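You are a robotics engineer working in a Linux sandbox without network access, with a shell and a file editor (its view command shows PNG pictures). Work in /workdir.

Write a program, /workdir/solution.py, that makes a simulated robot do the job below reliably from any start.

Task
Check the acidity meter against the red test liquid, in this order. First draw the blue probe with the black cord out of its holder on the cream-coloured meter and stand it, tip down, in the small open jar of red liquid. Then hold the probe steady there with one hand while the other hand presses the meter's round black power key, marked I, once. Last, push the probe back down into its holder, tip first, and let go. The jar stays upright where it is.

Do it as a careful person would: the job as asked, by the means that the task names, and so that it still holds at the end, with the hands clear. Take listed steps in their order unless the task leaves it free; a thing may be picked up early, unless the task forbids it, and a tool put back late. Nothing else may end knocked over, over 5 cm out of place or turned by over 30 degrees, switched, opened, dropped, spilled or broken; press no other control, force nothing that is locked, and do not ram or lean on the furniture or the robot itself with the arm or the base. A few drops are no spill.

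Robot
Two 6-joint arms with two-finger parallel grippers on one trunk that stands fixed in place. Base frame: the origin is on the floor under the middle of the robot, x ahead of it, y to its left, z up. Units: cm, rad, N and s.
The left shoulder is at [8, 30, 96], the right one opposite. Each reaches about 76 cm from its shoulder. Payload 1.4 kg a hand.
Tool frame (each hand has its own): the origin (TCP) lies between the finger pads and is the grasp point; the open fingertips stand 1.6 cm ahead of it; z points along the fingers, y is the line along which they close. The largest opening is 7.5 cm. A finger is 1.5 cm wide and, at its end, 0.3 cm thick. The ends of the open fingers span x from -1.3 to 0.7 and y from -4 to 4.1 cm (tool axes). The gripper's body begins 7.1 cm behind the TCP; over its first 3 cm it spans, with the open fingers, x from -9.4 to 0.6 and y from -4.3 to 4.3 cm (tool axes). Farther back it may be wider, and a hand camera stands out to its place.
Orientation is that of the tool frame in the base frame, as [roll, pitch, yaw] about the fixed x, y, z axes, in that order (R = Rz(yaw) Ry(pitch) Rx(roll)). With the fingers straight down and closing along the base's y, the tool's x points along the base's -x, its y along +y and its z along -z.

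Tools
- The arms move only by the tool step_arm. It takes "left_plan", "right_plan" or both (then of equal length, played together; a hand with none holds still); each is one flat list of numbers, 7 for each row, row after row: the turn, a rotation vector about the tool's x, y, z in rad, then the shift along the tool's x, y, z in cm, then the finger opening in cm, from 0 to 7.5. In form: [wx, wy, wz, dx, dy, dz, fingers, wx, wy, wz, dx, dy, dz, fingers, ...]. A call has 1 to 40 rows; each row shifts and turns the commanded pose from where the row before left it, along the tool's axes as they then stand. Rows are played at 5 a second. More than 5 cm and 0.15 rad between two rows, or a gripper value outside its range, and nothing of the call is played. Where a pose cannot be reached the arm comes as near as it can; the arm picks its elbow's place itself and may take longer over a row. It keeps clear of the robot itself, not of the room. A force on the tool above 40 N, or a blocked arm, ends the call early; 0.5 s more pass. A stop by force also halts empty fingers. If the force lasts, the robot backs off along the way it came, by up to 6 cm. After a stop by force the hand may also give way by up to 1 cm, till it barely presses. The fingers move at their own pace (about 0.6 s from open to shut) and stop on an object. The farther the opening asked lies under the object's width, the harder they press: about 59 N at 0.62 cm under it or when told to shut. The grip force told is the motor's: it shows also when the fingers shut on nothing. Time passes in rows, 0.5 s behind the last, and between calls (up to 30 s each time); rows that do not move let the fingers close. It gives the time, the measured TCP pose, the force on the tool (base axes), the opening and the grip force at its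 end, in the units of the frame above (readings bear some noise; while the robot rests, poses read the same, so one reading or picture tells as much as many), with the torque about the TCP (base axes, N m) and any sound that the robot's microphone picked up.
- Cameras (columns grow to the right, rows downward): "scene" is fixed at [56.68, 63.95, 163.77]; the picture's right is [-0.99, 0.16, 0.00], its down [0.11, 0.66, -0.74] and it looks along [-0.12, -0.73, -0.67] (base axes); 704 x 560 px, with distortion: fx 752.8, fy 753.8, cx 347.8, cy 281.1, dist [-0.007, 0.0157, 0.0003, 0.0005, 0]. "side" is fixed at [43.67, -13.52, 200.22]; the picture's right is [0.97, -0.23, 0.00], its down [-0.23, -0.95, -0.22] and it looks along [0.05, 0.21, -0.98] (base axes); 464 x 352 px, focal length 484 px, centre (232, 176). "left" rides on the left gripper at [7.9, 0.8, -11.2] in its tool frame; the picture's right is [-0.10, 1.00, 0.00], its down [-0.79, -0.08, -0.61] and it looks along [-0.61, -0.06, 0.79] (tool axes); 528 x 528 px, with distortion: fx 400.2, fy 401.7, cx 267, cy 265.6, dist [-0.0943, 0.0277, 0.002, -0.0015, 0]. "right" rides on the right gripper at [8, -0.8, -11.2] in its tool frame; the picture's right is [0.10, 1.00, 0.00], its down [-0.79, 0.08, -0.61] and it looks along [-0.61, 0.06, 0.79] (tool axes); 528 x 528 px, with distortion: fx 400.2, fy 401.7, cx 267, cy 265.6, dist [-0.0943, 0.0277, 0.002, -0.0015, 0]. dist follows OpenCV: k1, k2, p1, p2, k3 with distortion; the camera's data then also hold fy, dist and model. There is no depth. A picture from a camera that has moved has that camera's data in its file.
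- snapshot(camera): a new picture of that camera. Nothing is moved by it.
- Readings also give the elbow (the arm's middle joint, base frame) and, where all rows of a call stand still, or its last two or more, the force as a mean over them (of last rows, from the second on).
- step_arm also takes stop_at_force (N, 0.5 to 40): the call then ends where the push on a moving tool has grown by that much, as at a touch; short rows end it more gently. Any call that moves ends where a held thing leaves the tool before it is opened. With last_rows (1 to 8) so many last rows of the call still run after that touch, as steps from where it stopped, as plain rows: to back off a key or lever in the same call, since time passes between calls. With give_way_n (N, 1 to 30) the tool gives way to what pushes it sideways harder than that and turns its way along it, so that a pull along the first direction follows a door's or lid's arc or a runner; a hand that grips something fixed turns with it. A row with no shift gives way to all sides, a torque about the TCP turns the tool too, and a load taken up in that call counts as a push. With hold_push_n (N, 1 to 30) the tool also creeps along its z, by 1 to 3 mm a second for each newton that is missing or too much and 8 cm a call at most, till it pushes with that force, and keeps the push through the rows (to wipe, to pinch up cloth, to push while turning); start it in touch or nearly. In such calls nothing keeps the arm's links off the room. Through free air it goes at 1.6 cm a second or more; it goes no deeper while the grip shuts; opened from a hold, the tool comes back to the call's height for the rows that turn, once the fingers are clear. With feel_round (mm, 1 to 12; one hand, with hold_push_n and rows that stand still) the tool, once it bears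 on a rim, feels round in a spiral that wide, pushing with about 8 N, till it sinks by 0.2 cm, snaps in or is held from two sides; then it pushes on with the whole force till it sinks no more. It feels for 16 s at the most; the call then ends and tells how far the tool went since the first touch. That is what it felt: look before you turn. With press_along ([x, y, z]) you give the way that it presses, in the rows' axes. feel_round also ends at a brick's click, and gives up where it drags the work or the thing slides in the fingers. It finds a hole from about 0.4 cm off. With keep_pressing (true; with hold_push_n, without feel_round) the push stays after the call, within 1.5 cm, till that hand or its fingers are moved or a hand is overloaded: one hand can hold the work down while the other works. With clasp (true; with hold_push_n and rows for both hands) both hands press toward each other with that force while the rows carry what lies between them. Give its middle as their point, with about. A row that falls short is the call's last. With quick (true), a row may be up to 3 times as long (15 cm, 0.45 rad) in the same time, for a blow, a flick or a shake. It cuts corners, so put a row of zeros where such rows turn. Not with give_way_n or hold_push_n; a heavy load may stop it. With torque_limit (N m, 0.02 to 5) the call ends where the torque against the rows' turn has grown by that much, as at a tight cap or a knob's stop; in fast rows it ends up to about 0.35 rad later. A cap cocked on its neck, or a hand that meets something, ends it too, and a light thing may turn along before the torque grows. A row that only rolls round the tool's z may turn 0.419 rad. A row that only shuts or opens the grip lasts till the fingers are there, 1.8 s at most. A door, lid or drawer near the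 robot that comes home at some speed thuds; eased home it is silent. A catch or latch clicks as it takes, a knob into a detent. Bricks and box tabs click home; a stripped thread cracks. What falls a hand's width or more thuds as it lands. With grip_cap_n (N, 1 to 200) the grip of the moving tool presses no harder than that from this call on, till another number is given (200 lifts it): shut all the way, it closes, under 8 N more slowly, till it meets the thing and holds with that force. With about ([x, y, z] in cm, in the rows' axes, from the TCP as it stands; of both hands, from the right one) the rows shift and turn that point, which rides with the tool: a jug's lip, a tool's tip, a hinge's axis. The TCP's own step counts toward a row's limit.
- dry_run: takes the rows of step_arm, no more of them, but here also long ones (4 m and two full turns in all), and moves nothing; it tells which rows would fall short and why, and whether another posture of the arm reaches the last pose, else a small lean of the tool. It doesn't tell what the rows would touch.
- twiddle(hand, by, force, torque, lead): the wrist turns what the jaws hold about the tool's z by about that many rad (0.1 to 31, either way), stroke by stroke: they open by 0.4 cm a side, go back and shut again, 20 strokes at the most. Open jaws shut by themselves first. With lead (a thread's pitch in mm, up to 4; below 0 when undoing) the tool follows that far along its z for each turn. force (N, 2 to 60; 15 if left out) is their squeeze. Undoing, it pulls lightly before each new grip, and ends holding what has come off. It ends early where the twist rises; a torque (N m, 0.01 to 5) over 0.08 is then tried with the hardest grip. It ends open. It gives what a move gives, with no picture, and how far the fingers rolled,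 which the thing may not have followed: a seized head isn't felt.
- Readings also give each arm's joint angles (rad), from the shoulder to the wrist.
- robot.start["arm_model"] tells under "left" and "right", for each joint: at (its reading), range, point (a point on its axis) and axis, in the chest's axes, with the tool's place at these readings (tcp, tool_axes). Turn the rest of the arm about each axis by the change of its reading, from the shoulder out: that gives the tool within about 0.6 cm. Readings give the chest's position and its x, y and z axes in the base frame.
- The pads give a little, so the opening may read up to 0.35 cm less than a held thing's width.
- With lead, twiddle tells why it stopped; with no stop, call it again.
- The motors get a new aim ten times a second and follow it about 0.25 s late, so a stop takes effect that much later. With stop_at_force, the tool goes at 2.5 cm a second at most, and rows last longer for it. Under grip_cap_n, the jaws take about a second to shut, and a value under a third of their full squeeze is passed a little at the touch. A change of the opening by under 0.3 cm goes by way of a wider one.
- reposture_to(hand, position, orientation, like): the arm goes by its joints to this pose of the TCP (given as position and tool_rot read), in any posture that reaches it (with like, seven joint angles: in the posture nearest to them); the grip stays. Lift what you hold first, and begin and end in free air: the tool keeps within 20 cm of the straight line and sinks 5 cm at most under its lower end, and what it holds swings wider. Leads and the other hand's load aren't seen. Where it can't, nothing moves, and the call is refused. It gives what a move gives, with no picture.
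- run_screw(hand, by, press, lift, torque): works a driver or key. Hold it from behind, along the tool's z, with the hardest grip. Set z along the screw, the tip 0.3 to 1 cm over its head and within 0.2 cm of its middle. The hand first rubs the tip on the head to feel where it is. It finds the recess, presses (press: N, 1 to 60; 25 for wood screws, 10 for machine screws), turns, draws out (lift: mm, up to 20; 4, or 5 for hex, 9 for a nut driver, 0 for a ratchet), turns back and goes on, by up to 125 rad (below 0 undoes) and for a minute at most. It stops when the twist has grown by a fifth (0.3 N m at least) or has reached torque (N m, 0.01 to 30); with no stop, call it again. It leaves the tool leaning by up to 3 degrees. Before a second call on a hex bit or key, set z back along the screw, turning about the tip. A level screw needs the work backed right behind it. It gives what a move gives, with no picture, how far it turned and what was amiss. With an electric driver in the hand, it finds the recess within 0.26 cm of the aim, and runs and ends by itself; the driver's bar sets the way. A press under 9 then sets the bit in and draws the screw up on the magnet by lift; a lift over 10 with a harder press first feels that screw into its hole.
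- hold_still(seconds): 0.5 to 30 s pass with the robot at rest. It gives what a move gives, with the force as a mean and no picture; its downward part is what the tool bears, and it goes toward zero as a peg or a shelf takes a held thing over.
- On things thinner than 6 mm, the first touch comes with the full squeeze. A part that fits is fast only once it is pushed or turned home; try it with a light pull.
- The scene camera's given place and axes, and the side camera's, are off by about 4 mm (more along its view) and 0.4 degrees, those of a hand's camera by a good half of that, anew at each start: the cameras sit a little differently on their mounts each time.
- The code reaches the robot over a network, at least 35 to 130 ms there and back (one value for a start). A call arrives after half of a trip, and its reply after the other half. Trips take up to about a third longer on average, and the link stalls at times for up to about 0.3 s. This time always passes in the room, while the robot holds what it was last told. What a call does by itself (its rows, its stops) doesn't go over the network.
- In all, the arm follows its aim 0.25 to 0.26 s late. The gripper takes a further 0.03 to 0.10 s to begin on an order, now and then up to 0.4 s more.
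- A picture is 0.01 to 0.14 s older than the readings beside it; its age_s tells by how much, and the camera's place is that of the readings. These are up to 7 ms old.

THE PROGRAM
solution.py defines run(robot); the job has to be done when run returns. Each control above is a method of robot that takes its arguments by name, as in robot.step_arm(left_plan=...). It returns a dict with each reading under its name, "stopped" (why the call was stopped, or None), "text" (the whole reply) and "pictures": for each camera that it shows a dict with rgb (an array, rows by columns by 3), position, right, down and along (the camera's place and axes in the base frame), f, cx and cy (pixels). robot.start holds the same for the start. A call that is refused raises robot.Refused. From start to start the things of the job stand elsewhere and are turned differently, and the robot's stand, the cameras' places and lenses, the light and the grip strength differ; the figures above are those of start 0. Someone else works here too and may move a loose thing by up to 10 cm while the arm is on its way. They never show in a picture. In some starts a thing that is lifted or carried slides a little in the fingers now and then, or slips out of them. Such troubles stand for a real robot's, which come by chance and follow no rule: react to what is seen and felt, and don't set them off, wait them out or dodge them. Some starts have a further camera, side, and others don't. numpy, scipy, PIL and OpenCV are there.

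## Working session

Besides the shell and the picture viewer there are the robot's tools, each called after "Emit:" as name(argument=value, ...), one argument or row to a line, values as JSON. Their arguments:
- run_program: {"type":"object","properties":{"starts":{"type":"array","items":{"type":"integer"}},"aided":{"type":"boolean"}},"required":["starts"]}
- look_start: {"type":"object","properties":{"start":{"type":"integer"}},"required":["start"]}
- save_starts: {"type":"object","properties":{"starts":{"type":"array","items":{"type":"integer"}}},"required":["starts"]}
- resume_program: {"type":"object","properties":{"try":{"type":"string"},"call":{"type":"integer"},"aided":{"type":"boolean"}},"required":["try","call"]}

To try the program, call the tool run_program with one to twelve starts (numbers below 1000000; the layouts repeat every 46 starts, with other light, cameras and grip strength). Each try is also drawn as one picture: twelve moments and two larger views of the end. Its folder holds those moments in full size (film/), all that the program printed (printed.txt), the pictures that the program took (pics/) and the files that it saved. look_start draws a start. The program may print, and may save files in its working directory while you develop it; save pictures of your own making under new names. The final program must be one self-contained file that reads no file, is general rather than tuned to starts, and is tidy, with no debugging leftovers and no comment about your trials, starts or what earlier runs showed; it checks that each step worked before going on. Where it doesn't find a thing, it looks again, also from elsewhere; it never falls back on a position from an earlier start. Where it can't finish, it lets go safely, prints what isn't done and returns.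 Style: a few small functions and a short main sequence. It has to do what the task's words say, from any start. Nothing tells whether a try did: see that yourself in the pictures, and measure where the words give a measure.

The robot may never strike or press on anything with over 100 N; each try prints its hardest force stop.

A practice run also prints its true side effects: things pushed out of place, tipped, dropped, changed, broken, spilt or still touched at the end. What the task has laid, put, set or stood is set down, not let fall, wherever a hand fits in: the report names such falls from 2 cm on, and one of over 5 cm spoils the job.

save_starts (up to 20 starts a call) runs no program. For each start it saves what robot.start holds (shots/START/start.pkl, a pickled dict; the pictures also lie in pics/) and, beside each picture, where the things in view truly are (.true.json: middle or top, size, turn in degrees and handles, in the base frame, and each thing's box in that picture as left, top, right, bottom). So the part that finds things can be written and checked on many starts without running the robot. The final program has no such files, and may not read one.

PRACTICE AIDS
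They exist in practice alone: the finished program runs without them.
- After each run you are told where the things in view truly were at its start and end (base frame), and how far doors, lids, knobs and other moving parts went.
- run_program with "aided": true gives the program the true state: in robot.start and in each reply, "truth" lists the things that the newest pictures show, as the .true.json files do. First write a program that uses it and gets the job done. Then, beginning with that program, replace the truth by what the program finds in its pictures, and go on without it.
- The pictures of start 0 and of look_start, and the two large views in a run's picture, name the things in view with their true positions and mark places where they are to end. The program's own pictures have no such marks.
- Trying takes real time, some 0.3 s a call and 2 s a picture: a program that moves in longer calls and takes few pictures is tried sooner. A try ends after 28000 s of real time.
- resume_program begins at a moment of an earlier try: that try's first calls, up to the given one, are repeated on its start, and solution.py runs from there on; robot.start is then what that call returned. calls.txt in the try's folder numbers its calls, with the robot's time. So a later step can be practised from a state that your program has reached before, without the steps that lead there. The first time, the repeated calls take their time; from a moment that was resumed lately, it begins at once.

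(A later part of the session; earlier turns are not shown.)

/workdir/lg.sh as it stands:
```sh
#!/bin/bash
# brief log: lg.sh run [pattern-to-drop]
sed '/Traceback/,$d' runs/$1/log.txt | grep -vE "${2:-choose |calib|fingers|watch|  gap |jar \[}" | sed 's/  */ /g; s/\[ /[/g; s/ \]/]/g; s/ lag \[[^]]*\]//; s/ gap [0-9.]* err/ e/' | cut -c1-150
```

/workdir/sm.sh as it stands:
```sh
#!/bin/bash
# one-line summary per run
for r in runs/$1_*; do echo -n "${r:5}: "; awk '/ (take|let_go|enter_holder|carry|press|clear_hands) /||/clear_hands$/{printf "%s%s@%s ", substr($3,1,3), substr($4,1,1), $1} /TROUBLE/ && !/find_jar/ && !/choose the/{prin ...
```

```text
truly, at the end (base frame, cm): meter probe middle [73.5, -7.5, 98.5], turned -98.0 degrees; red buffer jar middle [50.5, 4.4, 93.7], turned -61.0 degrees; meter power key middle [69.5, -12.5, 93.4], slid to -0.0 (shut 0.0, open 0.2); probe holder top [73.5, -7.4, 90.9], turned -90.0 degrees; white screw cap middle [50.0, 45.0, 97.1], turned -90.0 degrees; yellow screw cap middle [52.0, 35.0, 97.1], turned -90.0 degrees; tube clamp lever middle [42.4, -63.5, 101.0], turned to -0.0 degrees (shut 0.0, open 70.0); sample jar middle [50.0, 45.0, 93.7], turned -90.0 degrees; pump direction switch middle [46.3, -64.5, 103.9], turned to 0.0 degrees (shut -25.0, open 25.0); yellow buffer jar middle [52.0, 35.0, 93.7], turned -90.0 degrees; pump inlet tube middle [41.5, -62.2, 93.3]; tube connector middle [39.7, -62.9, 90.7], turned -52.0 degrees; green test lead middle [58.6, -51.7, 109.5]; pump track shoe middle [43.4, -69.5, 99.5], slid to -0.0 (shut 0.0, open 0.6); green crocodile clip middle [48.8, -70.4, 118.7], turned -90.0 degrees; pump rotor middle [43.7, -69.4, 96.2], turned to 0.0 degrees (shut 0.0, open 360.0)
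truly, parts that move: meter power key slides from 0 (shut) to 2 (open) mm: -0 at the start, -0 to 0.7 on the way, -0 at the end; supply power switch turns from -12 (shut) to 12 (open) degrees: -12 at the start, -12 to -12 on the way, -12 at the end; current knob turns from 0 (shut) to 270 (open) degrees: 0 at the start, 0 to 0 on the way, 0 at the end; output key slides from 0 (shut) to 2 (open) mm: -0 at the start, -0 to -0 on the way, -0 at the end; bench scale tare button slides from 0 (shut) to 2 (open) mm: -0 at the start, -0 to -0 on the way, -0 at the end; calibration key slides from 0 (shut) to 2 (open) mm: -0 at the start, -0 to -0 on the way, -0 at the end; pump speed knob turns from 0 (shut) to 270 (open) degrees: 135 at the start, 135 to 135 on the way, 135 at the end; dial turns from 0 (shut) to 355 (open) degrees: 0 at the start, 0 to 0 on the way, -0 at the end
cleared 212

start 53: the program ran to its end; ended at 378 s after 176 calls; force stops 0; side effects: buffer tipped; spilled 44 ml or g; buffer was pushed out of place; probe was not pressed home; something was spilt; picture: runs/033_start53/film.png
truly, at the start (base frame, cm): meter probe middle [78.5, -2.4, 98.5], turned -90.0 degrees; red buffer jar middle [49.3, 6.2, 93.7], turned 41.0 degrees; meter power key middle [74.5, -7.5, 93.4], slid to -0.0 (shut 0.0, open 0.2); probe holder top [78.5, -2.4, 90.9], turned -90.0 degrees; red screw cap middle [52.0, 19.0, 90.7], turned -90.0 degrees; yellow buffer jar middle [57.0, 40.0, 93.7], turned -90.0 degrees; yellow screw cap middle [57.0, 40.0, 97.1], turned -90.0 degrees; sample jar middle [55.0, 50.0, 93.7], turned -90.0 degrees; white screw cap middle [55.0, 50.0, 97.1], turned -90.0 degrees; current knob middle [69.1, -33.0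, 93.6], turned to 0.0 degrees (shut 0.0, open 270.0); thumb nut middle [69.5, 30.0, 93.3], turned -90.0 degrees; output key middle [70.0, -27.4, 93.6], slid to -0.0 (shut 0.0, open 0.2); supply power switch middle [69.8, -23.8, 93.5], turned to -12.0 degrees (shut -12.0, open 12.0); thumb nut middle [69.5, 22.0, 93.3], turned -90.0 degrees; counter zero key middle [70.0, -34.2, 98.3], slid to -0.0 (shut 0.0, open 0.2); green test lead middle [63.6, -46.7, 109.5]
truly, at the end (base frame, cm): meter probe middle [54.7, -2.6, 90.9], turned -154.0 degrees; red buffer jar middle [52.6, 1.5, 92.2], turned 30.0 degrees; meter power key middle [74.5, -7.5, 93.4], slid to -0.0 (shut 0.0, open 0.2); probe holder top [78.5, -2.4, 90.9], turned -90.0 degrees; tube clamp lever middle [47.4, -58.5, 101.0], turned to -0.0 degrees (shut 0.0, open 70.0); pump inlet tube middle [46.5, -57.2, 93.3]; tube connector middle [44.7, -57.9, 90.7], turned -52.0 degrees; pump track shoe middle [48.4, -64.5, 99.5], slid to -0.0 (shut 0.0, open 0.6); white screw cap middle [55.0, 50.0, 97.1], turned -90.0 degrees; yellow screw cap middle [57.0, 40.0, 97.1], turned -90.0 degrees; pump rotor middle [48.7, -64.4, 96.2], turned to 0.0 degrees (shut 0.0, open 360.0); sample jar middle [55.0, 50.0, 93.7], turned -90.0 degrees; green test lead middle [63.6, -46.7, 109.5]; yellow buffer jar middle [57.0, 40.0, 93.7], turned -90.0 degrees; flow cell middle [50.1, -69.7, 114.3], turned -90.0 degrees; pump speed knob middle [53.8, -66.6, 104.1], turned to 135.0 degrees (shut 0.0, open 270.0)
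truly, parts that move: meter power key slides from 0 (shut) to 2 (open) mm: -0 at the start, -0 to -0 on the way, -0 at the end; current knob turns from 0 (shut) to 270 (open) degrees: 0 at the start, 0 to 0 on the way, 0 at the end; output key slides from 0 (shut) to 2 (open) mm: -0 at the start, -0 to -0 on the way, -0 at the end; supply power switch turns from -12 (shut) to 12 (open) degrees: -12 at the start, -12 to -12 on the way, -12 at the end; counter zero key slides from 0 (shut) to 2 (open) mm: -0 at the start, -0 to -0 on the way, -0 at the end; calibration key slides from 0 (shut) to 2 (open) mm: -0 at the start, -0 to -0 on the way, -0 at the end; dial turns from 0 (shut) to 355 (open) degrees: 0 at the start, 0 to 0 on the way, 0 at the end; tube clamp lever turns from 0 (shut) to 70 (open) degrees: -0 at the start, -0 to -0 on the way, -0 at the end
no side
cleared 84 cleared 101 cleared 118 Not done: the reading in the red liquid (the probe is not to be seen).
cleared 135 cleared 159 cleared 176 Not done: putting the probe back (the probe is not to be seen).

start 61: the program ran to its end; ended at 282 s after 148 calls; force stops 0; side effects: none; picture: runs/033_start61/film.png
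truly, at the start (base frame, cm): meter probe middle [68.5, -12.4, 98.5], turned -90.0 degrees; red buffer jar middle [40.0, -13.8, 93.7], turned 42.0 degrees; meter power key middle [64.5, -17.5, 93.4], slid to -0.0 (shut 0.0, open 0.2); probe holder top [68.5, -12.4, 90.9], turned -90.0 degrees; yellow screw cap middle [47.0, 30.0, 97.1], turned -90.0 degrees; white screw cap middle [45.0, 40.0, 97.1], turned -90.0 degrees; yellow buffer jar middle [47.0, 30.0, 93.7], turned -90.0 degrees; sample jar middle [45.0, 40.0, 93.7], turned -90.0 degrees; tube clamp lever middle [37.4, -68.5, 101.0], turned to -0.0 degrees (shut 0.0, open 70.0); pump inlet tube middle [36.5, -67.2, 93.3]; red screw cap middle [42.0, 9.0, 90.7], turned -90.0 degrees; green test lead middle [53.6, -56.7, 109.5]; thumb nut middle [59.5, 20.0, 93.3], turned -90.0 degrees; bench scale tare button middle [61.1, 37.6, 91.9], slid to -0.0 (shut 0.0, open 0.2); peristaltic pump middle [46.4, -72.0, 98.2], turned -73.0 degrees; thumb nut middle [59.5, 12.0, 93.3], turned -90.0 degrees
truly, at the end (base frame, cm): meter probe middle [68.3, -12.5, 98.5], turned -88.0 degrees; red buffer jar middle [40.0, -13.8, 93.7], turned 42.0 degrees; meter power key middle [64.5, -17.5, 93.4], slid to -0.0 (shut 0.0, open 0.2); probe holder top [68.5, -12.3, 90.9], turned -90.0 degrees; white screw cap middle [45.0, 40.0, 97.1], turned -90.0 degrees; sample jar middle [45.0, 40.0, 93.7], turned -90.0 degrees; yellow screw cap middle [47.0, 30.0, 97.1], turned -90.0 degrees; yellow buffer jar middle [47.0, 30.0, 93.7], turned -90.0 degrees; green test lead middle [53.6, -56.7, 109.5]; tube clamp lever middle [37.4, -68.5, 101.0], turned to -0.0 degrees (shut 0.0, open 70.0); pump direction switch middle [41.3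, -69.5, 103.9], turned to 0.0 degrees (shut -25.0, open 25.0); pump inlet tube middle [36.5, -67.2, 93.3]; tube connector middle [34.7, -67.9, 90.7], turned -52.0 degrees; counter zero key middle [60.0, -44.2, 98.3], slid to -0.0 (shut 0.0, open 0.2); green banana plug middle [62.7, -40.2, 102.5], turned -90.0 degrees; green crocodile clip middle [43.8, -75.4, 118.7], turned -90.0 degrees
truly, parts that move: meter power key slides from 0 (shut) to 2 (open) mm: -0 at the start, -0 to 0.7 on the way, -0 at the end; tube clamp lever turns from 0 (shut) to 70 (open) degrees: -0 at the start, -0 to -0 on the way, -0 at the end; bench scale tare button slides from 0 (shut) to 2 (open) mm: -0 at the start, -0 to -0 on the way, -0 at the end; pump speed knob turns from 0 (shut) to 270 (open) degrees: 135 at the start, 135 to 135 on the way, 135 at the end; current knob turns from 0 (shut) to 270 (open) degrees: 0 at the start, 0 to 0 on the way, 0 at the end; output key slides from 0 (shut) to 2 (open) mm: -0 at the start, -0 to -0 on the way, -0 at the end; supply power switch turns from -12 (shut) to 12 (open) degrees: -12 at the start, -12 to -12 on the way, -12 at the end; calibration key slides from 0 (shut) to 2 (open) mm: -0 at the start, -0 to -0 on the way, -0 at the end
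no side
cleared 148

start 62: the program ran to its end; ended at 367 s after 177 calls; force stops 0; side effects: none; picture: runs/033_start62/film.png
truly, at the start (base frame, cm): meter probe middle [73.5, -7.4, 98.5], turned -90.0 degrees; red buffer jar middle [42.7, -8.9, 93.7], turned -56.0 degrees; meter power key middle [69.5, -12.5, 93.4], slid to -0.0 (shut 0.0, open 0.2); probe holder top [73.5, -7.4, 90.9], turned -90.0 degrees; yellow buffer jar middle [52.0, 35.0, 93.7], turned -90.0 degrees; red screw cap middle [47.0, 14.0, 90.7], turned -90.0 degrees; yellow screw cap middle [52.0, 35.0, 97.1], turned -90.0 degrees; sample jar middle [50.0, 45.0, 93.7], turned -90.0 degrees; white screw cap middle [50.0, 45.0, 97.1], turned -90.0 degrees; thumb nut middle [64.5, 25.0, 93.3], turned -90.0 degrees; supply power switch middle [64.8, -28.8, 93.5], turned to -12.0 degrees (shut -12.0, open 12.0); current knob middle [64.1, -38.0, 93.6], turned to 0.0 degrees (shut 0.0, open 270.0); output key middle [65.0, -32.4, 93.6], slid to -0.0 (shut 0.0, open 0.2); thumb nut middle [64.5, 17.0, 93.3], turned -90.0 degrees; counter zero key middle [65.0, -39.2, 98.3], slid to -0.0 (shut 0.0, open 0.2); tube clamp lever middle [42.4, -63.5, 101.0], turned to -0.0 degrees (shut 0.0, open 70.0)
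truly, at the end (base frame, cm): meter probe middle [73.5, -7.6, 98.5], turned -94.0 degrees; red buffer jar middle [42.7, -8.9, 93.7], turned -56.0 degrees; meter power key middle [69.5, -12.5, 93.4], slid to -0.0 (shut 0.0, open 0.2); probe holder top [73.5, -7.3, 90.9], turned -90.0 degrees; white screw cap middle [50.0, 45.0, 97.1], turned -90.0 degrees; tube clamp lever middle [42.4, -63.5, 101.0], turned to -0.0 degrees (shut 0.0, open 70.0); yellow screw cap middle [52.0, 35.0, 97.1], turned -90.0 degrees; sample jar middle [50.0, 45.0, 93.7], turned -90.0 degrees; pump direction switch middle [46.3, -64.5, 103.9], turned to 0.0 degrees (shut -25.0, open 25.0); pump inlet tube middle [41.5, -62.2, 93.3]; yellow buffer jar middle [52.0, 35.0, 93.7], turned -90.0 degrees; tube connector middle [39.7, -62.9, 90.7], turned -52.0 degrees; green test lead middle [58.6, -51.7, 109.5]; pump track shoe middle [43.4, -69.5, 99.5], slid to -0.0 (shut 0.0, open 0.6); green crocodile clip middle [48.8, -70.4, 118.7], turned -90.0 degrees; pump rotor middle [43.7, -69.4, 96.2], turned to 0.0 degrees (shut 0.0, open 360.0)
truly, parts that move: meter power key slides from 0 (shut) to 2 (open) mm: -0 at the start, -0 to 0.7 on the way, -0 at the end; supply power switch turns from -12 (shut) to 12 (open) degrees: -12 at the start, -12 to -12 on the way, -12 at the end; current knob turns from 0 (shut) to 270 (open) degrees: 0 at the start, 0 to 0 on the way, 0 at the end; output key slides from 0 (shut) to 2 (open) mm: -0 at the start, -0 to -0 on the way, -0 at the end; counter zero key slides from 0 (shut) to 2 (open) mm: -0 at the start, -0 to -0 on the way, -0 at the end; tube clamp lever turns from 0 (shut) to 70 (open) degrees: -0 at the start, -0 to -0 on the way, -0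 at the end; calibration key slides from 0 (shut) to 2 (open) mm: -0 at the start, -0 to -0 on the way, -0 at the end; pump speed knob turns from 0 (shut) to 270 (open) degrees: 135 at the start, 135 to 135 on the way, 135 at the end
no side
cleared 177

start 64: the program ran to its end; ended at 330 s after 177 calls; force stops 0; side effects: none; picture: runs/033_start64/film.png
truly, at the start (base frame, cm): meter probe middle [68.5, -12.4, 98.5], turned -90.0 degrees; red buffer jar middle [45.6, -16.8, 93.7], turned -116.0 degrees; meter power key middle [64.5, -17.5, 93.4], slid to -0.0 (shut 0.0, open 0.2); probe holder top [68.5, -12.4, 90.9], turned -90.0 degrees; yellow screw cap middle [47.0, 30.0, 97.1], turned -90.0 degrees; yellow buffer jar middle [47.0, 30.0, 93.7], turned -90.0 degrees; pump inlet tube middle [36.5, -67.2, 93.3]; red screw cap middle [42.0, 9.0, 90.7], turned -90.0 degrees; tube connector middle [34.7, -67.9, 90.7], turned -52.0 degrees; green test lead middle [53.6, -56.7, 109.5]; thumb nut middle [59.5, 20.0, 93.3], turned -90.0 degrees; bench scale tare button middle [61.1, 37.6, 91.9], slid to -0.0 (shut 0.0, open 0.2); peristaltic pump middle [46.4, -72.0, 98.2], turned -73.0 degrees; thumb nut middle [59.5, 12.0, 93.3], turned -90.0 degrees; salt-crusted titanium electrode middle [62.7, 28.8, 90.0], turned -98.0 degrees; counter zero key middle [60.0, -44.2, 98.3], slid to -0.0 (shut 0.0, open 0.2)
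truly, at the end (base frame, cm): meter probe middle [68.6, -12.3, 98.5], turned -86.0 degrees; red buffer jar middle [45.6, -16.8, 93.7], turned -115.0 degrees; meter power key middle [64.5, -17.5, 93.4], slid to -0.0 (shut 0.0, open 0.2); probe holder top [68.5, -12.4, 90.9], turned -90.0 degrees; white screw cap middle [45.0, 40.0, 97.1], turned -90.0 degrees; sample jar middle [45.0, 40.0, 93.7], turned -90.0 degrees; yellow screw cap middle [47.0, 30.0, 97.1], turned -90.0 degrees; yellow buffer jar middle [47.0, 30.0, 93.7], turned -90.0 degrees; green test lead middle [53.6, -56.7, 109.5]; tube clamp lever middle [37.4, -68.5, 101.0], turned to -0.0 degrees (shut 0.0, open 70.0); pump direction switch middle [41.3, -69.5, 103.9], turned to 0.0 degrees (shut -25.0, open 25.0); pump inlet tube middle [36.5, -67.2, 93.3]; tube connector middle [34.7, -67.9, 90.7], turned -52.0 degrees; counter zero key middle [60.0, -44.2, 98.3], slid to -0.0 (shut 0.0, open 0.2); green banana plug middle [62.7, -40.2, 102.5], turned -90.0 degrees; current knob middle [59.1, -43.0, 93.6], turned to 0.0 degrees (shut 0.0, open 270.0)
truly, parts that move: meter power key slides from 0 (shut) to 2 (open) mm: -0 at the start, -0 to 0.6 on the way, -0 at the end; bench scale tare button slides from 0 (shut) to 2 (open) mm: -0 at the start, -0 to -0 on the way, -0 at the end; counter zero key slides from 0 (shut) to 2 (open) mm: -0 at the start, -0 to -0 on the way, -0 at the end; current knob turns from 0 (shut) to 270 (open) degrees: 0 at the start, 0 to 0 on the way, 0 at the end; output key slides from 0 (shut) to 2 (open) mm: -0 at the start, -0 to -0 on the way, -0 at the end; supply power switch turns from -12 (shut) to 12 (open) degrees: -12 at the start, -12 to -12 on the way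, -12 at the end; calibration key slides from 0 (shut) to 2 (open) mm: -0 at the start, -0 to -0 on the way, -0 at the end; dial turns from 0 (shut) to 355 (open) degrees: 0 at the start, 0 to 0 on the way, 0 at the end
no side
cleared 177

start 65: the program ran to its end; ended at 278 s after 138 calls; force stops 0; side effects: none; picture: runs/033_start65/film.png
truly, at the start (base frame, cm): meter probe middle [68.5, 7.6, 98.5], turned -90.0 degrees; red buffer jar middle [54.7, 15.1, 93.7], turned 174.0 degrees; meter power key middle [64.5, 2.5, 93.4], slid to -0.0 (shut 0.0, open 0.2); probe holder top [68.5, 7.6, 90.9], turned -90.0 degrees; tube clamp lever middle [37.4, -48.5, 101.0], turned to -0.0 degrees (shut 0.0, open 70.0); pump inlet tube middle [36.5, -47.2, 93.3]; red screw cap middle [42.0, 29.0, 90.7], turned -90.0 degrees; tube connector middle [34.7, -47.9, 90.7], turned -52.0 degrees; pump track shoe middle [38.4, -54.5, 99.5], slid to -0.0 (shut 0.0, open 0.6); pump direction switch middle [41.3, -49.5, 103.9], turned to 0.0 degrees (shut -25.0, open 25.0); pump rotor middle [38.7, -54.4, 96.2], turned to 0.0 degrees (shut 0.0, open 360.0); feed tube middle [32.4, -62.0, 94.7]; cell feed line middle [39.4, -61.7, 102.2]; pump speed knob middle [43.8, -56.6, 104.1], turned to 135.0 degrees (shut 0.0, open 270.0); flow cell middle [40.1, -59.7, 114.3], turned -90.0 degrees; peristaltic pump middle [46.4, -52.0, 98.2], turned -73.0 degrees
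truly, at the end (base frame, cm): meter probe middle [68.5, 7.9, 98.5], turned -95.0 degrees; red buffer jar middle [54.7, 15.1, 93.7], turned 174.0 degrees; meter power key middle [64.5, 2.6, 93.4], slid to -0.0 (shut 0.0, open 0.2); probe holder top [68.5, 7.7, 90.9], turned -90.0 degrees; tube clamp lever middle [37.4, -48.5, 101.0], turned to -0.0 degrees (shut 0.0, open 70.0); pump direction switch middle [41.3, -49.5, 103.9], turned to 0.0 degrees (shut -25.0, open 25.0); green crocodile clip middle [43.8, -55.4, 118.7], turned -90.0 degrees; pump track shoe middle [38.4, -54.5, 99.5], slid to -0.0 (shut 0.0, open 0.6); pump inlet tube middle [36.5, -47.2, 93.3]; flow cell middle [40.1, -59.7, 114.3], turned -90.0 degrees; tube connector middle [34.7, -47.9, 90.7], turned -52.0 degrees; pump rotor middle [38.7, -54.4, 96.2], turned to 0.0 degrees (shut 0.0, open 360.0); pump speed knob middle [43.8, -56.6, 104.1], turned to 135.0 degrees (shut 0.0, open 270.0); yellow crocodile clip middle [39.2, -63.0, 119.6], turned -90.0 degrees; cell feed line middle [39.4, -61.7, 102.2]; green test lead middle [53.6, -36.7, 109.5]
truly, parts that move: meter power key slides from 0 (shut) to 2 (open) mm: -0 at the start, -0 to 0.8 on the way, -0 at the end; tube clamp lever turns from 0 (shut) to 70 (open) degrees: -0 at the start, -0 to -0 on the way, -0 at the end; pump track shoe slides from 0 (shut) to 6 (open) mm: -0 at the start, -0 to -0 on the way, -0 at the end; pump direction switch turns from -25 (shut) to 25 (open) degrees: 0 at the start, 0 to 0 on the way, 0 at the end; pump rotor turns from 0 (shut) to 360 (open) degrees: 0 at the start, 0 to 0 on the way, 0 at the end; pump speed knob turns from 0 (shut) to 270 (open) degrees: 135 at the start, 135 to 135 on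 the way, 135 at the end; calibration key slides from 0 (shut) to 2 (open) mm: -0 at the start, -0 to -0 on the way, -0 at the end; dial turns from 0 (shut) to 355 (open) degrees: 0 at the start, 0 to 0 on the way, 0 at the end
no side
cleared 138

start 66: the program ran to its end; ended at 294 s after 164 calls; force stops 0; side effects: none; picture: runs/033_start66/film.png
truly, at the start (base frame, cm): meter probe middle [68.5, -2.4, 98.5], turned -90.0 degrees; red buffer jar middle [43.9, -3.7, 93.7], turned -119.0 degrees; meter power key middle [64.5, -7.5, 93.4], slid to -0.0 (shut 0.0, open 0.2); probe holder top [68.5, -2.4, 90.9], turned -90.0 degrees; tube clamp lever middle [37.4, -58.5, 101.0], turned to -0.0 degrees (shut 0.0, open 70.0); pump inlet tube middle [36.5, -57.2, 93.3]; yellow screw cap middle [47.0, 40.0, 97.1], turned -90.0 degrees; red screw cap middle [42.0, 19.0, 90.7], turned -90.0 degrees; tube connector middle [34.7, -57.9, 90.7], turned -52.0 degrees; yellow buffer jar middle [47.0, 40.0, 93.7], turned -90.0 degrees; pump direction switch middle [41.3, -59.5, 103.9], turned to 0.0 degrees (shut -25.0, open 25.0); pump rotor middle [38.7, -64.4, 96.2], turned to 0.0 degrees (shut 0.0, open 360.0); white screw cap middle [45.0, 50.0, 97.1], turned -90.0 degrees; sample jar middle [45.0, 50.0, 93.7], turned -90.0 degrees; pump speed knob middle [43.8, -66.6, 104.1], turned to 135.0 degrees (shut 0.0, open 270.0); peristaltic pump middle [46.4, -62.0, 98.2], turned -73.0 degrees
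truly, at the end (base frame, cm): meter probe middle [68.5, -2.3, 98.5], turned -89.0 degrees; red buffer jar middle [43.9, -3.7, 93.7], turned -119.0 degrees; meter power key middle [64.5, -7.5, 93.4], slid to -0.0 (shut 0.0, open 0.2); probe holder top [68.5, -2.4, 90.9], turned -90.0 degrees; tube clamp lever middle [37.4, -58.5, 101.0], turned to -0.0 degrees (shut 0.0, open 70.0); pump direction switch middle [41.3, -59.5, 103.9], turned to 0.0 degrees (shut -25.0, open 25.0); yellow screw cap middle [47.0, 40.0, 97.1], turned -90.0 degrees; white screw cap middle [45.0, 50.0, 97.1], turned -90.0 degrees; pump inlet tube middle [36.5, -57.2, 93.3]; green test lead middle [53.6, -46.7, 109.5]; yellow buffer jar middle [47.0, 40.0, 93.7], turned -90.0 degrees; sample jar middle [45.0, 50.0, 93.7], turned -90.0 degrees; tube connector middle [34.7, -57.9, 90.7], turned -52.0 degrees; pump track shoe middle [38.4, -64.5, 99.5], slid to -0.0 (shut 0.0, open 0.6); green crocodile clip middle [43.8, -65.4, 118.7], turned -90.0 degrees; pump rotor middle [38.7, -64.4, 96.2], turned to 0.0 degrees (shut 0.0, open 360.0)
truly, parts that move: meter power key slides from 0 (shut) to 2 (open) mm: -0 at the start, -0 to 0.6 on the way, -0 at the end; tube clamp lever turns from 0 (shut) to 70 (open) degrees: -0 at the start, -0 to -0 on the way, -0 at the end; pump direction switch turns from -25 (shut) to 25 (open) degrees: 0 at the start, 0 to 0 on the way, 0 at the end; pump rotor turns from 0 (shut) to 360 (open) degrees: 0 at the start, 0 to 0 on the way, 0 at the end; pump speed knob turns from 0 (shut) to 270 (open) degrees: 135 at the start, 135 to 135 on the way, 135 at the end; calibration key slides from 0 (shut) to 2 (open) mm: -0 at the start, -0 to -0 on the way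, -0 at the end; dial turns from 0 (shut) to 355 (open) degrees: 0 at the start, 0 to 0 on the way, 0 at the end; supply power switch turns from -12 (shut) to 12 (open) degrees: -12 at the start, -12 to -12 on the way, -12 at the end
cleared 164

start 75: the program ran to its end; ended at 393 s after 189 calls; force stops 0; side effects: none; picture: runs/033_start75/film.png
truly, at the start (base frame, cm): meter probe middle [73.5, -7.4, 98.5], turned -90.0 degrees; red buffer jar middle [40.7, -6.4, 93.7], turned -129.0 degrees; meter power key middle [69.5, -12.5, 93.4], slid to -0.0 (shut 0.0, open 0.2); probe holder top [73.5, -7.4, 90.9], turned -90.0 degrees; yellow buffer jar middle [52.0, 35.0, 93.7], turned -90.0 degrees; red screw cap middle [47.0, 14.0, 90.7], turned -90.0 degrees; yellow screw cap middle [52.0, 35.0, 97.1], turned -90.0 degrees; sample jar middle [50.0, 45.0, 93.7], turned -90.0 degrees; white screw cap middle [50.0, 45.0, 97.1], turned -90.0 degrees; thumb nut middle [64.5, 25.0, 93.3], turned -90.0 degrees; supply power switch middle [64.8, -28.8, 93.5], turned to -12.0 degrees (shut -12.0, open 12.0); current knob middle [64.1, -38.0, 93.6], turned to 0.0 degrees (shut 0.0, open 270.0); output key middle [65.0, -32.4, 93.6], slid to -0.0 (shut 0.0, open 0.2); thumb nut middle [64.5, 17.0, 93.3], turned -90.0 degrees; counter zero key middle [65.0, -39.2, 98.3], slid to -0.0 (shut 0.0, open 0.2); tube clamp lever middle [42.4, -63.5, 101.0], turned to -0.0 degrees (shut 0.0, open 70.0)
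truly, at the end (base frame, cm): meter probe middle [73.6, -7.4, 98.5], turned -103.0 degrees; red buffer jar middle [40.8, -6.6, 93.7], turned -128.0 degrees; meter power key middle [69.5, -12.5, 93.4], slid to -0.0 (shut 0.0, open 0.2); probe holder top [73.5, -7.4, 90.9], turned -90.0 degrees; white screw cap middle [50.0, 45.0, 97.1], turned -90.0 degrees; tube clamp lever middle [42.4, -63.5, 101.0], turned to -0.0 degrees (shut 0.0, open 70.0); yellow screw cap middle [52.0, 35.0, 97.1], turned -90.0 degrees; sample jar middle [50.0, 45.0, 93.7], turned -90.0 degrees; pump direction switch middle [46.3, -64.5, 103.9], turned to 0.0 degrees (shut -25.0, open 25.0); pump inlet tube middle [41.5, -62.2, 93.3]; yellow buffer jar middle [52.0, 35.0, 93.7], turned -90.0 degrees; tube connector middle [39.7, -62.9, 90.7], turned -52.0 degrees; green test lead middle [58.6, -51.7, 109.5]; pump track shoe middle [43.4, -69.5, 99.5], slid to -0.0 (shut 0.0, open 0.6); green crocodile clip middle [48.8, -70.4, 118.7], turned -90.0 degrees; pump rotor middle [43.7, -69.4, 96.2], turned to 0.0 degrees (shut 0.0, open 360.0)
truly, parts that move: meter power key slides from 0 (shut) to 2 (open) mm: -0 at the start, -0 to 0.7 on the way, -0 at the end; supply power switch turns from -12 (shut) to 12 (open) degrees: -12 at the start, -12 to -12 on the way, -12 at the end; current knob turns from 0 (shut) to 270 (open) degrees: 0 at the start, 0 to 0 on the way, 0 at the end; output key slides from 0 (shut) to 2 (open) mm: -0 at the start, -0 to -0 on the way, -0 at the end; counter zero key slides from 0 (shut) to 2 (open) mm: -0 at the start, -0 to -0 on the way, -0 at the end; tube clamp lever turns from 0 (shut) to 70 (open) degrees: -0 at the start, -0 to -0 on the way, -0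 at the end; calibration key slides from 0 (shut) to 2 (open) mm: -0 at the start, -0 to -0 on the way, -0 at the end; pump speed knob turns from 0 (shut) to 270 (open) degrees: 135 at the start, 135 to 135 on the way, 135 at the end
no side
cleared 189

start 76: the program ran to its end; ended at 372 s after 260 calls; force stops 0; side effects: none; picture: runs/033_start76/film.png
truly, at the start (base frame, cm): meter probe middle [68.5, -12.4, 98.5], turned -90.0 degrees; red buffer jar middle [49.5, 4.2, 93.7], turned 26.0 degrees; meter power key middle [64.5, -17.5, 93.4], slid to -0.0 (shut 0.0, open 0.2); probe holder top [68.5, -12.4, 90.9], turned -90.0 degrees; yellow screw cap middle [47.0, 30.0, 97.1], turned -90.0 degrees; white screw cap middle [45.0, 40.0, 97.1], turned -90.0 degrees; yellow buffer jar middle [47.0, 30.0, 93.7], turned -90.0 degrees; sample jar middle [45.0, 40.0, 93.7], turned -90.0 degrees; tube clamp lever middle [37.4, -68.5, 101.0], turned to -0.0 degrees (shut 0.0, open 70.0); red screw cap middle [42.0, 9.0, 90.7], turned -90.0 degrees; thumb nut middle [59.5, 20.0, 93.3], turned -90.0 degrees; green test lead middle [53.6, -56.7, 109.5]; bench scale tare button middle [61.1, 37.6, 91.9], slid to -0.0 (shut 0.0, open 0.2); peristaltic pump middle [46.4, -72.0, 98.2], turned -73.0 degrees; thumb nut middle [59.5, 12.0, 93.3], turned -90.0 degrees; salt-crusted titanium electrode middle [62.7, 28.8, 90.0], turned -98.0 degrees
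truly, at the end (base frame, cm): meter probe middle [68.7, -12.4, 98.5], turned -92.0 degrees; red buffer jar middle [49.5, 4.2, 93.7], turned 26.0 degrees; meter power key middle [64.5, -17.4, 93.4], slid to -0.0 (shut 0.0, open 0.2); probe holder top [68.5, -12.3, 90.9], turned -90.0 degrees; white screw cap middle [45.0, 40.0, 97.1], turned -90.0 degrees; sample jar middle [45.0, 40.0, 93.7], turned -90.0 degrees; yellow screw cap middle [47.0, 30.0, 97.1], turned -90.0 degrees; yellow buffer jar middle [47.0, 30.0, 93.7], turned -90.0 degrees; tube clamp lever middle [37.4, -68.5, 101.0], turned to -0.0 degrees (shut 0.0, open 70.0); green test lead middle [53.6, -56.7, 109.5]; pump direction switch middle [41.3, -69.5, 103.9], turned to 0.0 degrees (shut -25.0, open 25.0); pump inlet tube middle [36.5, -67.2, 93.3]; tube connector middle [34.7, -67.9, 90.7], turned -52.0 degrees; counter zero key middle [60.0, -44.2, 98.3], slid to -0.0 (shut 0.0, open 0.2); green banana plug middle [62.7, -40.2, 102.5], turned -90.0 degrees; current knob middle [59.1, -43.0, 93.6], turned to 0.0 degrees (shut 0.0, open 270.0)
truly, parts that move: meter power key slides from 0 (shut) to 2 (open) mm: -0 at the start, -0 to 1.3 on the way, -0 at the end; tube clamp lever turns from 0 (shut) to 70 (open) degrees: -0 at the start, -0 to -0 on the way, -0 at the end; bench scale tare button slides from 0 (shut) to 2 (open) mm: -0 at the start, -0 to -0 on the way, -0 at the end; counter zero key slides from 0 (shut) to 2 (open) mm: -0 at the start, -0 to -0 on the way, -0 at the end; current knob turns from 0 (shut) to 270 (open) degrees: 0 at the start, 0 to 0 on the way, 0 at the end; output key slides from 0 (shut) to 2 (open) mm: -0 at the start, -0 to -0 on the way, -0 at the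 end; supply power switch turns from -12 (shut) to 12 (open) degrees: -12 at the start, -12 to -12 on the way, -12 at the end; calibration key slides from 0 (shut) to 2 (open) mm: -0 at the start, -0 to -0 on the way, -0 at the end
cleared 260
```

```bash
cd /workdir; ./sm.sh 033; ./lg.sh 033_start53 "watch|fingers" | awk '$1<=72'
```

```text
033_start119: takr@18 carr@37 letr@71 takl@76 prer@100 letl@133 takr@138 carr@166 entr@169 letr@201 cle@206 elbow 0 meter [-0.260.120.]3.0
033_start53: takr@23 carr@40 letr@68 TEXr@69 
   !!  69   150      TROUBLE fingers the right arm was stopped: out of reach 
cle@69 takl@84 TROt@88 
   !!  88   195        TROUBLE take the probe is not to be seen 
cle@88 takr@101 TROt@104 
   !! 104   227        TROUBLE take the probe is not to be seen 
cle@104 takr@118 TROt@121 
   !! 121   260          TROUBLE take the probe is not to be seen 
cle@121 takr@135 cle@144 takr@159 TROt@162 
   !! 162   350        TROUBLE take the probe is not to be seen 
cle@162 elbow 0 meter 
033_start61: takl@18 carl@35 prer@67 carl@108 entl@111 letl@139 cle@144 elbow 0 meter [-0.030.05-0.]0.4
033_start62: takr@18 carr@35 letr@54 takl@59 prer@80 letl@112 takr@117 carr@140 entr@144 letr@169 cle@174 elbow 0 meter 
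033_start64: takl@18 carl@35 carl@56 prer@81 carl@138 entl@141 letl@168 cle@173 elbow 0 meter [-0.040.04-0.]1.0
033_start65: takl@18 carl@36 prer@60 carl@97 entl@100 letl@130 cle@135 elbow 0 meter [0.040.090.]-0.0
033_start66: takl@24 carl@44 prer@81 carl@119 entl@122 letl@154 cle@160 elbow 0 meter 
033_start75: takr@18 carr@34 letr@55 takl@60 prer@84 letl@119 takr@124 carr@149 entr@153 letr@181 cle@186 elbow 0 meter 
033_start76: takl@24 carl@44 prer@73 prer@134 carl@174 entl@177 letl@249 cle@255 elbow 0 meter [0.020.090.]0.6
033_start91: takr@24 carr@44 letr@67 takl@73 prer@101 letl@136 takr@142 carr@168 entr@171 letr@202 cle@208 elbow 0 meter 
033_start95: takr@24 carr@45 letr@68 takl@74 prer@101 letl@135 takr@141 carr@167 entr@171 letr@201 cle@207 elbow 0 meter [-0.30.130.]2.0
033_start97: takr@24 carr@49 letr@80 takl@86 prer@116 letl@152 takr@158 carr@190 entr@194 letr@226 cle@232 elbow 0 meter [-0.4-0.02-0.]3.8
 0 0 survey
 2 6 follow l [24.04 39.89 115.09] [17. 57. 0.] el 1.43 e [0.04 -0.11 0.09]
 3 11 follow r [23.85 -39.92 115.06] [-17. 57. -0.] el 1.43 e [-0.15 0.08 0.06]
 5 15 follow r [25.84 -24.01 115.07] [29. 57. 1.] el 1.43 e [0.13 0.04 0.07]
 8 19 follow r [23.84 -39.97 114.92] [-18. 58. -1.] el 1.44 e [-0.16 0.03 -0.08]
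 9 19 jar [-29.15 8.46] [0.89] 
 9 19 choose l [-0.29 -0.24 6.58 -0.03 -0.01] cost 1.7 gap 4.6 spare 2.1
 10 28 follow l [-14.44 5.64 12.24] [-46. 31. -0.] el 0.82 e [0.01 0.08 0.24]
 12 28 calib left [0.87] before [0.91 -1.52 -1.91] [1.3 -1.6 0.6 -0.6 1.2 -1.4] [-1.37 0.56 -0.16]
 12 28 jar [-29.18 8.44] [0. 0.89] 
 12 28 choose l [0.22 -0.22 8.33 -0.08 -0.] cost 2.0 gap 5.0 spare 1.5
 13 33 follow l [-20.46 -3.7 12.82] [-20. 33. -1.] el 0.73 e [0.06 0.05 0.05]
 15 33 calib left [0.92] before [0.48 0.38 -0.07] [0.4 -0.5 -0.6 -0.7 0.7 -2.] [-1.67 1.35 -0.06]
 15 33 jar [-29.16 8.64] [0. 0.89] 
 16 41 follow l [-55.55 41.81 25.59] [17. 55. -2.] el 1.43 e [-0.08 -0.11 0.03]
 16 41 choose r [-0.24 -0.13 5.39 0.02 0.04] cost 0.9 gap 8.4 spare 1.6
 17 48 follow r [-17.05 -7.36 13.58] [4. 40. 1.] el 0.74 e [0.17 -0.01 0.4]
 19 48 calib right [0.97] before [0.88 -0.95 1.54] [1. 0.3 0.3 2.1 0.8 0.8] [0.45 0.66 0.18]
 19 48 jar [-29.16 8.52] [0. 0.5] 
 19 48 choose r [0.19 -0.07 9.3 -0.06 0.03] cost 1.6 gap 5.1 spare 2.3
 20 52 follow r [-17.46 -17.32 15.36] [23. 44. -1.] el 0.86 e [-0.16 -0.03 -0.56]
 22 52 calib right [0.99] before [0.12 -0.2 0.07] [1.2 -0.1 0.8 2.2 0.9 0.9] [0.62 0.7 0.11]
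 22 52 TROUBLE find_jar the jar is not to be seen [0. 0.]
 23 58 follow r [-54.26 -37.81 24.48] [-17. 60. 1.] el 1.43 e [-0.12 0.07 0.05]
 23 58 measure
 23 58 fetch
 23 58 choose_carrier
 23 58 TROUBLE choose the left arm has no room there 
 23 58 choose r [-0.03 0.12 -0.36 0.22 -0.21] cost 14.3 gap 1.4 spare 0.6
 23 58 take right
 23 58 choose l [-0.24 -0.26 9.08 -0. 0.07] cost 2.4 gap 7.5 spare 1.7
 24 65 follow l [-17.33 9.52 14.42] [-40. 35. 0.] el 0.77 e [-0.05 -0.02 -0.04]
 26 65 calib left [0.87] before [-0.36 -0.23 -0.11] [0.7 -0.5 -0.5 -1.2 0.7 -2.] [-1.72 1.25 -0.04]
 26 65 jar [-29.18 8.51] [0. 0.89] 
 26 65 probe [-0.13 0.06 8.46] tip [-0.05 0.06 0.96] tilt 0.6 [0.38 0.44] 
 26 65 probe [-29.75 8.65 7.79] tip [-28.2 8.06 0.48] tilt 12.8 [0. 0.15] 
 27 68 gap r 4.51
 27 68 choose r [-0.01 -0. 0.05] cost 8.6 gap 0.6 spare 0.8
 29 79 follow r [-5.93 -2.35 13.15] [22. -10. -0.] el 1.28 e [-0.01 -0.13 0.26]
 32 79 calib left [0.83] before [0. -0. -0.02] [0.7 -0.5 -0.5 -1.2 0.7 -2.] [-1.7 1.25 -0.04]
 32 79 jar [-29.12 8.53] [0. 0. 0.89] 
 32 79 probe [-0.33 0.22 8.49] tip [-0.26 0.27 0.99] tilt 0.6 [0.33 0.38 0.42] 
 32 79 probe [-29.68 8.63 7.8] tip [-28.11 8.22 0.48] tilt 12.5 [0. 0. 0.21] 
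 32 79 choose r [-0.01 -0. 0.11] cost 7.2 gap 1.0 spare 0.9
 34 90 follow r [-0.59 0.06 13.89] [22. -10. -0.] el 0.63 e [-0.02 -0.05 0.25]
 35 92 gap r 1.44
 35 92 lift_out right
 35 92 choose r [0. 0.15 0.02] cost 7.1 gap 1.4 spare 1.0
 36 99 follow r [-0.22 -0.22 7.58] [22. -16. -0.] el 0.73 e [0.31 0.06 -1.75]
 37 101 steer r [1] [-0.26 -0.23 10.31] [22. -18. -0.] el 0.72 gap 1.44
 40 101 calib left [0.89] before [-0.02 0.03 -0.01] [0.7 -0.6 -0.4 -1.3 0.7 -2.] [-1.72 1.2 -0.07]
 40 101 jar [-29.26 8.56] [0. 0. 0.64] 
 40 101 probe [-1.09 -0.41 17.58] tip [-0.22 -0.04 10.14] tilt 7.2 [0.5 0.96 0.5] 
 40 101 held [-0.7 -0.08 12.9] pitch -11 gap 1.44
 40 101 stand_in_jar right
 40 101 carry right
 41 108 follow l [-55.54 41.96 25.51] [18. 55. -2.] el 1.44 e [-0.13 -0.01 -0.01]
 41 108 choose r [0. 0.13] cost 1.5 gap 2.8 spare 9.0
 42 117 follow r [-29.68 8.04 10.56] [42. -5. -0.] el 1.84 e [0.16 0.02 -0.52]
 42 117 choose l [-0.2 -0.02 3.31 0.01 0.03] cost 0.3 gap 5.1 spare 9.9
 43 121 follow l [-41.37 17.29 17.58] [-39. 47. 0.] el 1.71 e [-0.1 -0.05 -0.23]
 43 121 line_up right
 46 121 meter? 0.5 False [0.59]
 46 121 calib left [0.81] before [-0.33 -0.07 -0.99] [0.5 1.3 -2.9 -1.2 0.5 -2.2] [-2.49 1.59 -0.04]
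 46 121 jar [-29.27 8.47] [0. 0.72 0.86] 
 46 121 probe [-28.95 8.64 18.18] tip [-29.63 7.99 10.74] tilt 7.2 [0.58 0.9 0.5] 
 46 121 held [-1.07 0.05 12.79] pitch -12 gap 1.44
 46 121 choose r [-0. 0.15] cost 2.0 gap 2.7 spare 8.9
 47 124 steer r [1] [-29.66 8.03 10.49] [42. -5. -0.] el 1.85 gap 1.44
 48 125 steer r [1] [-29.65 7.99 10.34] [42. -5. -0.] el 1.85 gap 1.44
 49 127 steer r [1] [-29.57 8.07 9.6] [42. -4. -0.] el 1.85 gap 1.44
 50 128 steer r [1] [-29.62 8.04 8.87] [42. -3. -0.] el 1.85 gap 1.44
 51 130 steer r [3, 4] [-29.49 8.17 9.14] [42. -4. -0.] el 1.85 gap 1.44
 52 131 steer r [3, 4] [-29.33 8.48 9.63] [42. -5. -0.] el 1.85 gap 1.44
 55 131 meter? 0.5 False [0.59]
 55 131 calib left [0.72] before [0.07 -0.04 -0.03] [0.5 1.3 -3. -1.1 0.4 -2.1] [-2.48 1.64 -0.02]
 55 131 jar [-29.23 8.49] [0. 0.75 0.81] 
 55 131 probe [-28.69 9.15 17.32] tip [-29.34 8.51 9.87] tilt 7.0 [0.58 0.9 0.52] 
 55 131 held [-1.06 0.03 12.63] pitch -12 gap 1.44
 55 131 choose r [-0.01 0.16] cost 2.2 gap 2.7 spare 9.1
 56 134 steer r [1] [-29.23 8.55 9.2] [42. -5. -0.] el 1.85 gap 1.44
 57 135 steer r [1] [-29.24 8.5 8.77] [42. -4. -0.] el 1.85 gap 1.44
 60 135 meter? 0.5 False [0.59]
 60 135 calib left [0.65] before [0.12 -0.08 -0.04] [0.5 1.3 -3. -1. 0.4 -2.1] [-2.51 1.66 -0.01]
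 60 135 jar [-29.22 8.5] [0. 0.78 0.89] 
 60 135 probe [-28.54 9.25 16.29] tip [-29.29 8.54 8.86] tilt 7.9 [0.58 0.83 0.5] 
 60 135 held [-1.04 0.03 12.66] pitch -12 gap 1.44
 60 135 choose r [0. 0.15] cost 2.2 gap 2.7 spare 9.1
 60 135 choose r [-0. 0.15] cost 2.2 gap 2.7 spare 9.1
 60 135 settle_in_jar right
 61 142 follow r [-29.8 8.01 0.61] [42. -3. -0.] el 2.03 e [-0.08 -0.05 -0.35]
 62 144 steer r [1] [-29.71 8.18 0.61] [42. -3. -0.] el 2.03 gap 1.44
 63 145 steer r [1] [-29.58 8.19 0.58] [41. -3. -0.] el 2.03 gap 1.44
 64 147 steer r [1] [-29.47 8.27 0.56] [41. -4. -0.] el 2.03 gap 1.44
 65 148 steer r [1] [-29.31 8.43 0.51] [41. -4. -0.] el 2.03 gap 1.44
 68 148 meter? 0.5 False [0.6]
 68 148 jar [-29.23 8.49] [0. 0.64 0.69] 
 68 148 probe [-28.58 9.13 8.34] tip [-29.4 8.44 0.92] tilt 8.2 [0.58 0.69 0.25] 
 68 148 held [-1.02 0.04 12.35] pitch -12 gap 1.44
 68 148 let_go right
 69 150 TEXT right hand out of reach, approached as far as the arm can: row 1 (row 1: the arm can't take that pose from this posture; short by 0.0 cm 
 69 150 clear_hands
 70 159 TEXT heard: thud
 71 161 follow r [-54.15 -37.71 22.53] [-17. 60. 0.] el 1.56 e [-0.02 0.17 -1.9]
 72 166 follow l [-55.68 42.78 26.31] [19. 55. -1.] el 1.43 e [-0.13 -0.07 0.12]
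```

View /workdir/runs/033_start53/film.png

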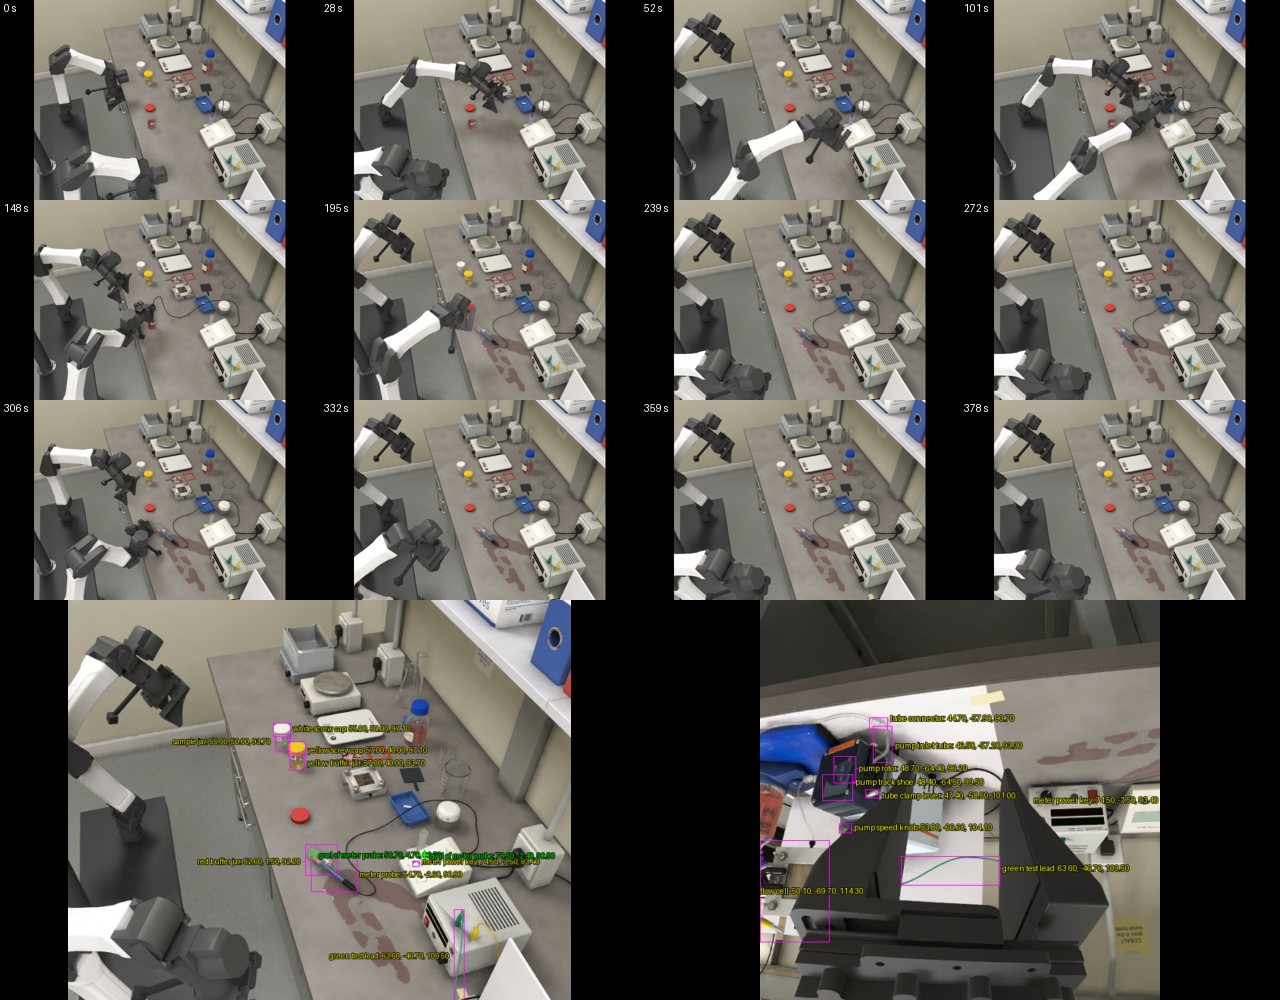

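```bash
cd /workdir && grep -n "out of reach" runs/033_start53/log.txt | cut -c1-420; awk '$1>=61 && $1<=70' runs/033_start53/log.txt | grep -E "follow|steer" | cut -c1-170; sed -n 62,72p runs/033_start53/calls.txt | cut -c1-400; grep -l "out of reach" runs/0[23]*/log.txt; grep -h "out of reach" runs/0[23]*/log.txt | grep TEXT | cut -c1-330 | sort | uniq | head -20
```

```text
111: 69   150      TEXT right hand out of reach, approached as far as the arm can: row 1 (row 1: the arm can't take that pose from this posture; short by 0.0 cm and 0.052 rad)
112: 69   150      TROUBLE fingers the right arm was stopped: out of reach 
 61   142          follow r [-29.8    8.01   0.61] [42. -3. -0.] el 2.03 lag [ 0.2  0.5  0.2 -0.7  0.3  0.1] gap 1.44 err [-0.08 -0.05 -0.35]
 62   144           steer r [1] [-29.71   8.18   0.61] [42. -3. -0.] el 2.03 lag [0.1 0.5 0.2 0.1 0.2 0.2] gap 1.44
 63   145           steer r [1] [-29.58   8.19   0.58] [41. -3. -0.] el 2.03 lag [0.1 0.8 0.2 0.5 0.2 0.1] gap 1.44
 64   147           steer r [1] [-29.47   8.27   0.56] [41. -4. -0.] el 2.03 lag [0.1 1.  0.1 1.2 0.2 0.1] gap 1.44
 65   148           steer r [1] [-29.31   8.43   0.51] [41. -4. -0.] el 2.03 lag [0.1 1.1 0.2 2.1 0.2 0.1] gap 1.44
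62 143.5 s step_arm
63 145.0 s step_arm
64 146.6 s step_arm
65 148.1 s step_arm
66 148.2 s snapshot
67 148.2 s snapshot
68 148.3 s snapshot
69 150.1 s step_arm
70 159.3 s step_arm
71 161.3 s step_arm
72 165.9 s step_arm
runs/024_start5/log.txt
runs/027_start114/log.txt
runs/031_start187/log.txt
runs/033_start53/log.txt
 69   150      TEXT right hand out of reach, approached as far as the arm can: row 1 (row 1: the arm can't take that pose from this posture; short by 0.0 cm and 0.052 rad)
163   321    TEXT left hand out of reach, approached as far as the arm can: row 1 (row 1: joint 3, 4 at its end (1 is at the shoulder); short by 0.4 cm and 0.0 rad)
177   355        TEXT right hand out of reach, approached as far as the arm can: row 24 (row 24: joint 4 at its end (1 is at the shoulder); short by 0.6 cm and 0.017 rad)
350   537  TEXT right hand out of reach, approached as far as the arm can: row 1 (row 1: the arm is stretched; short by 0.6 cm and 0.0 rad)
```

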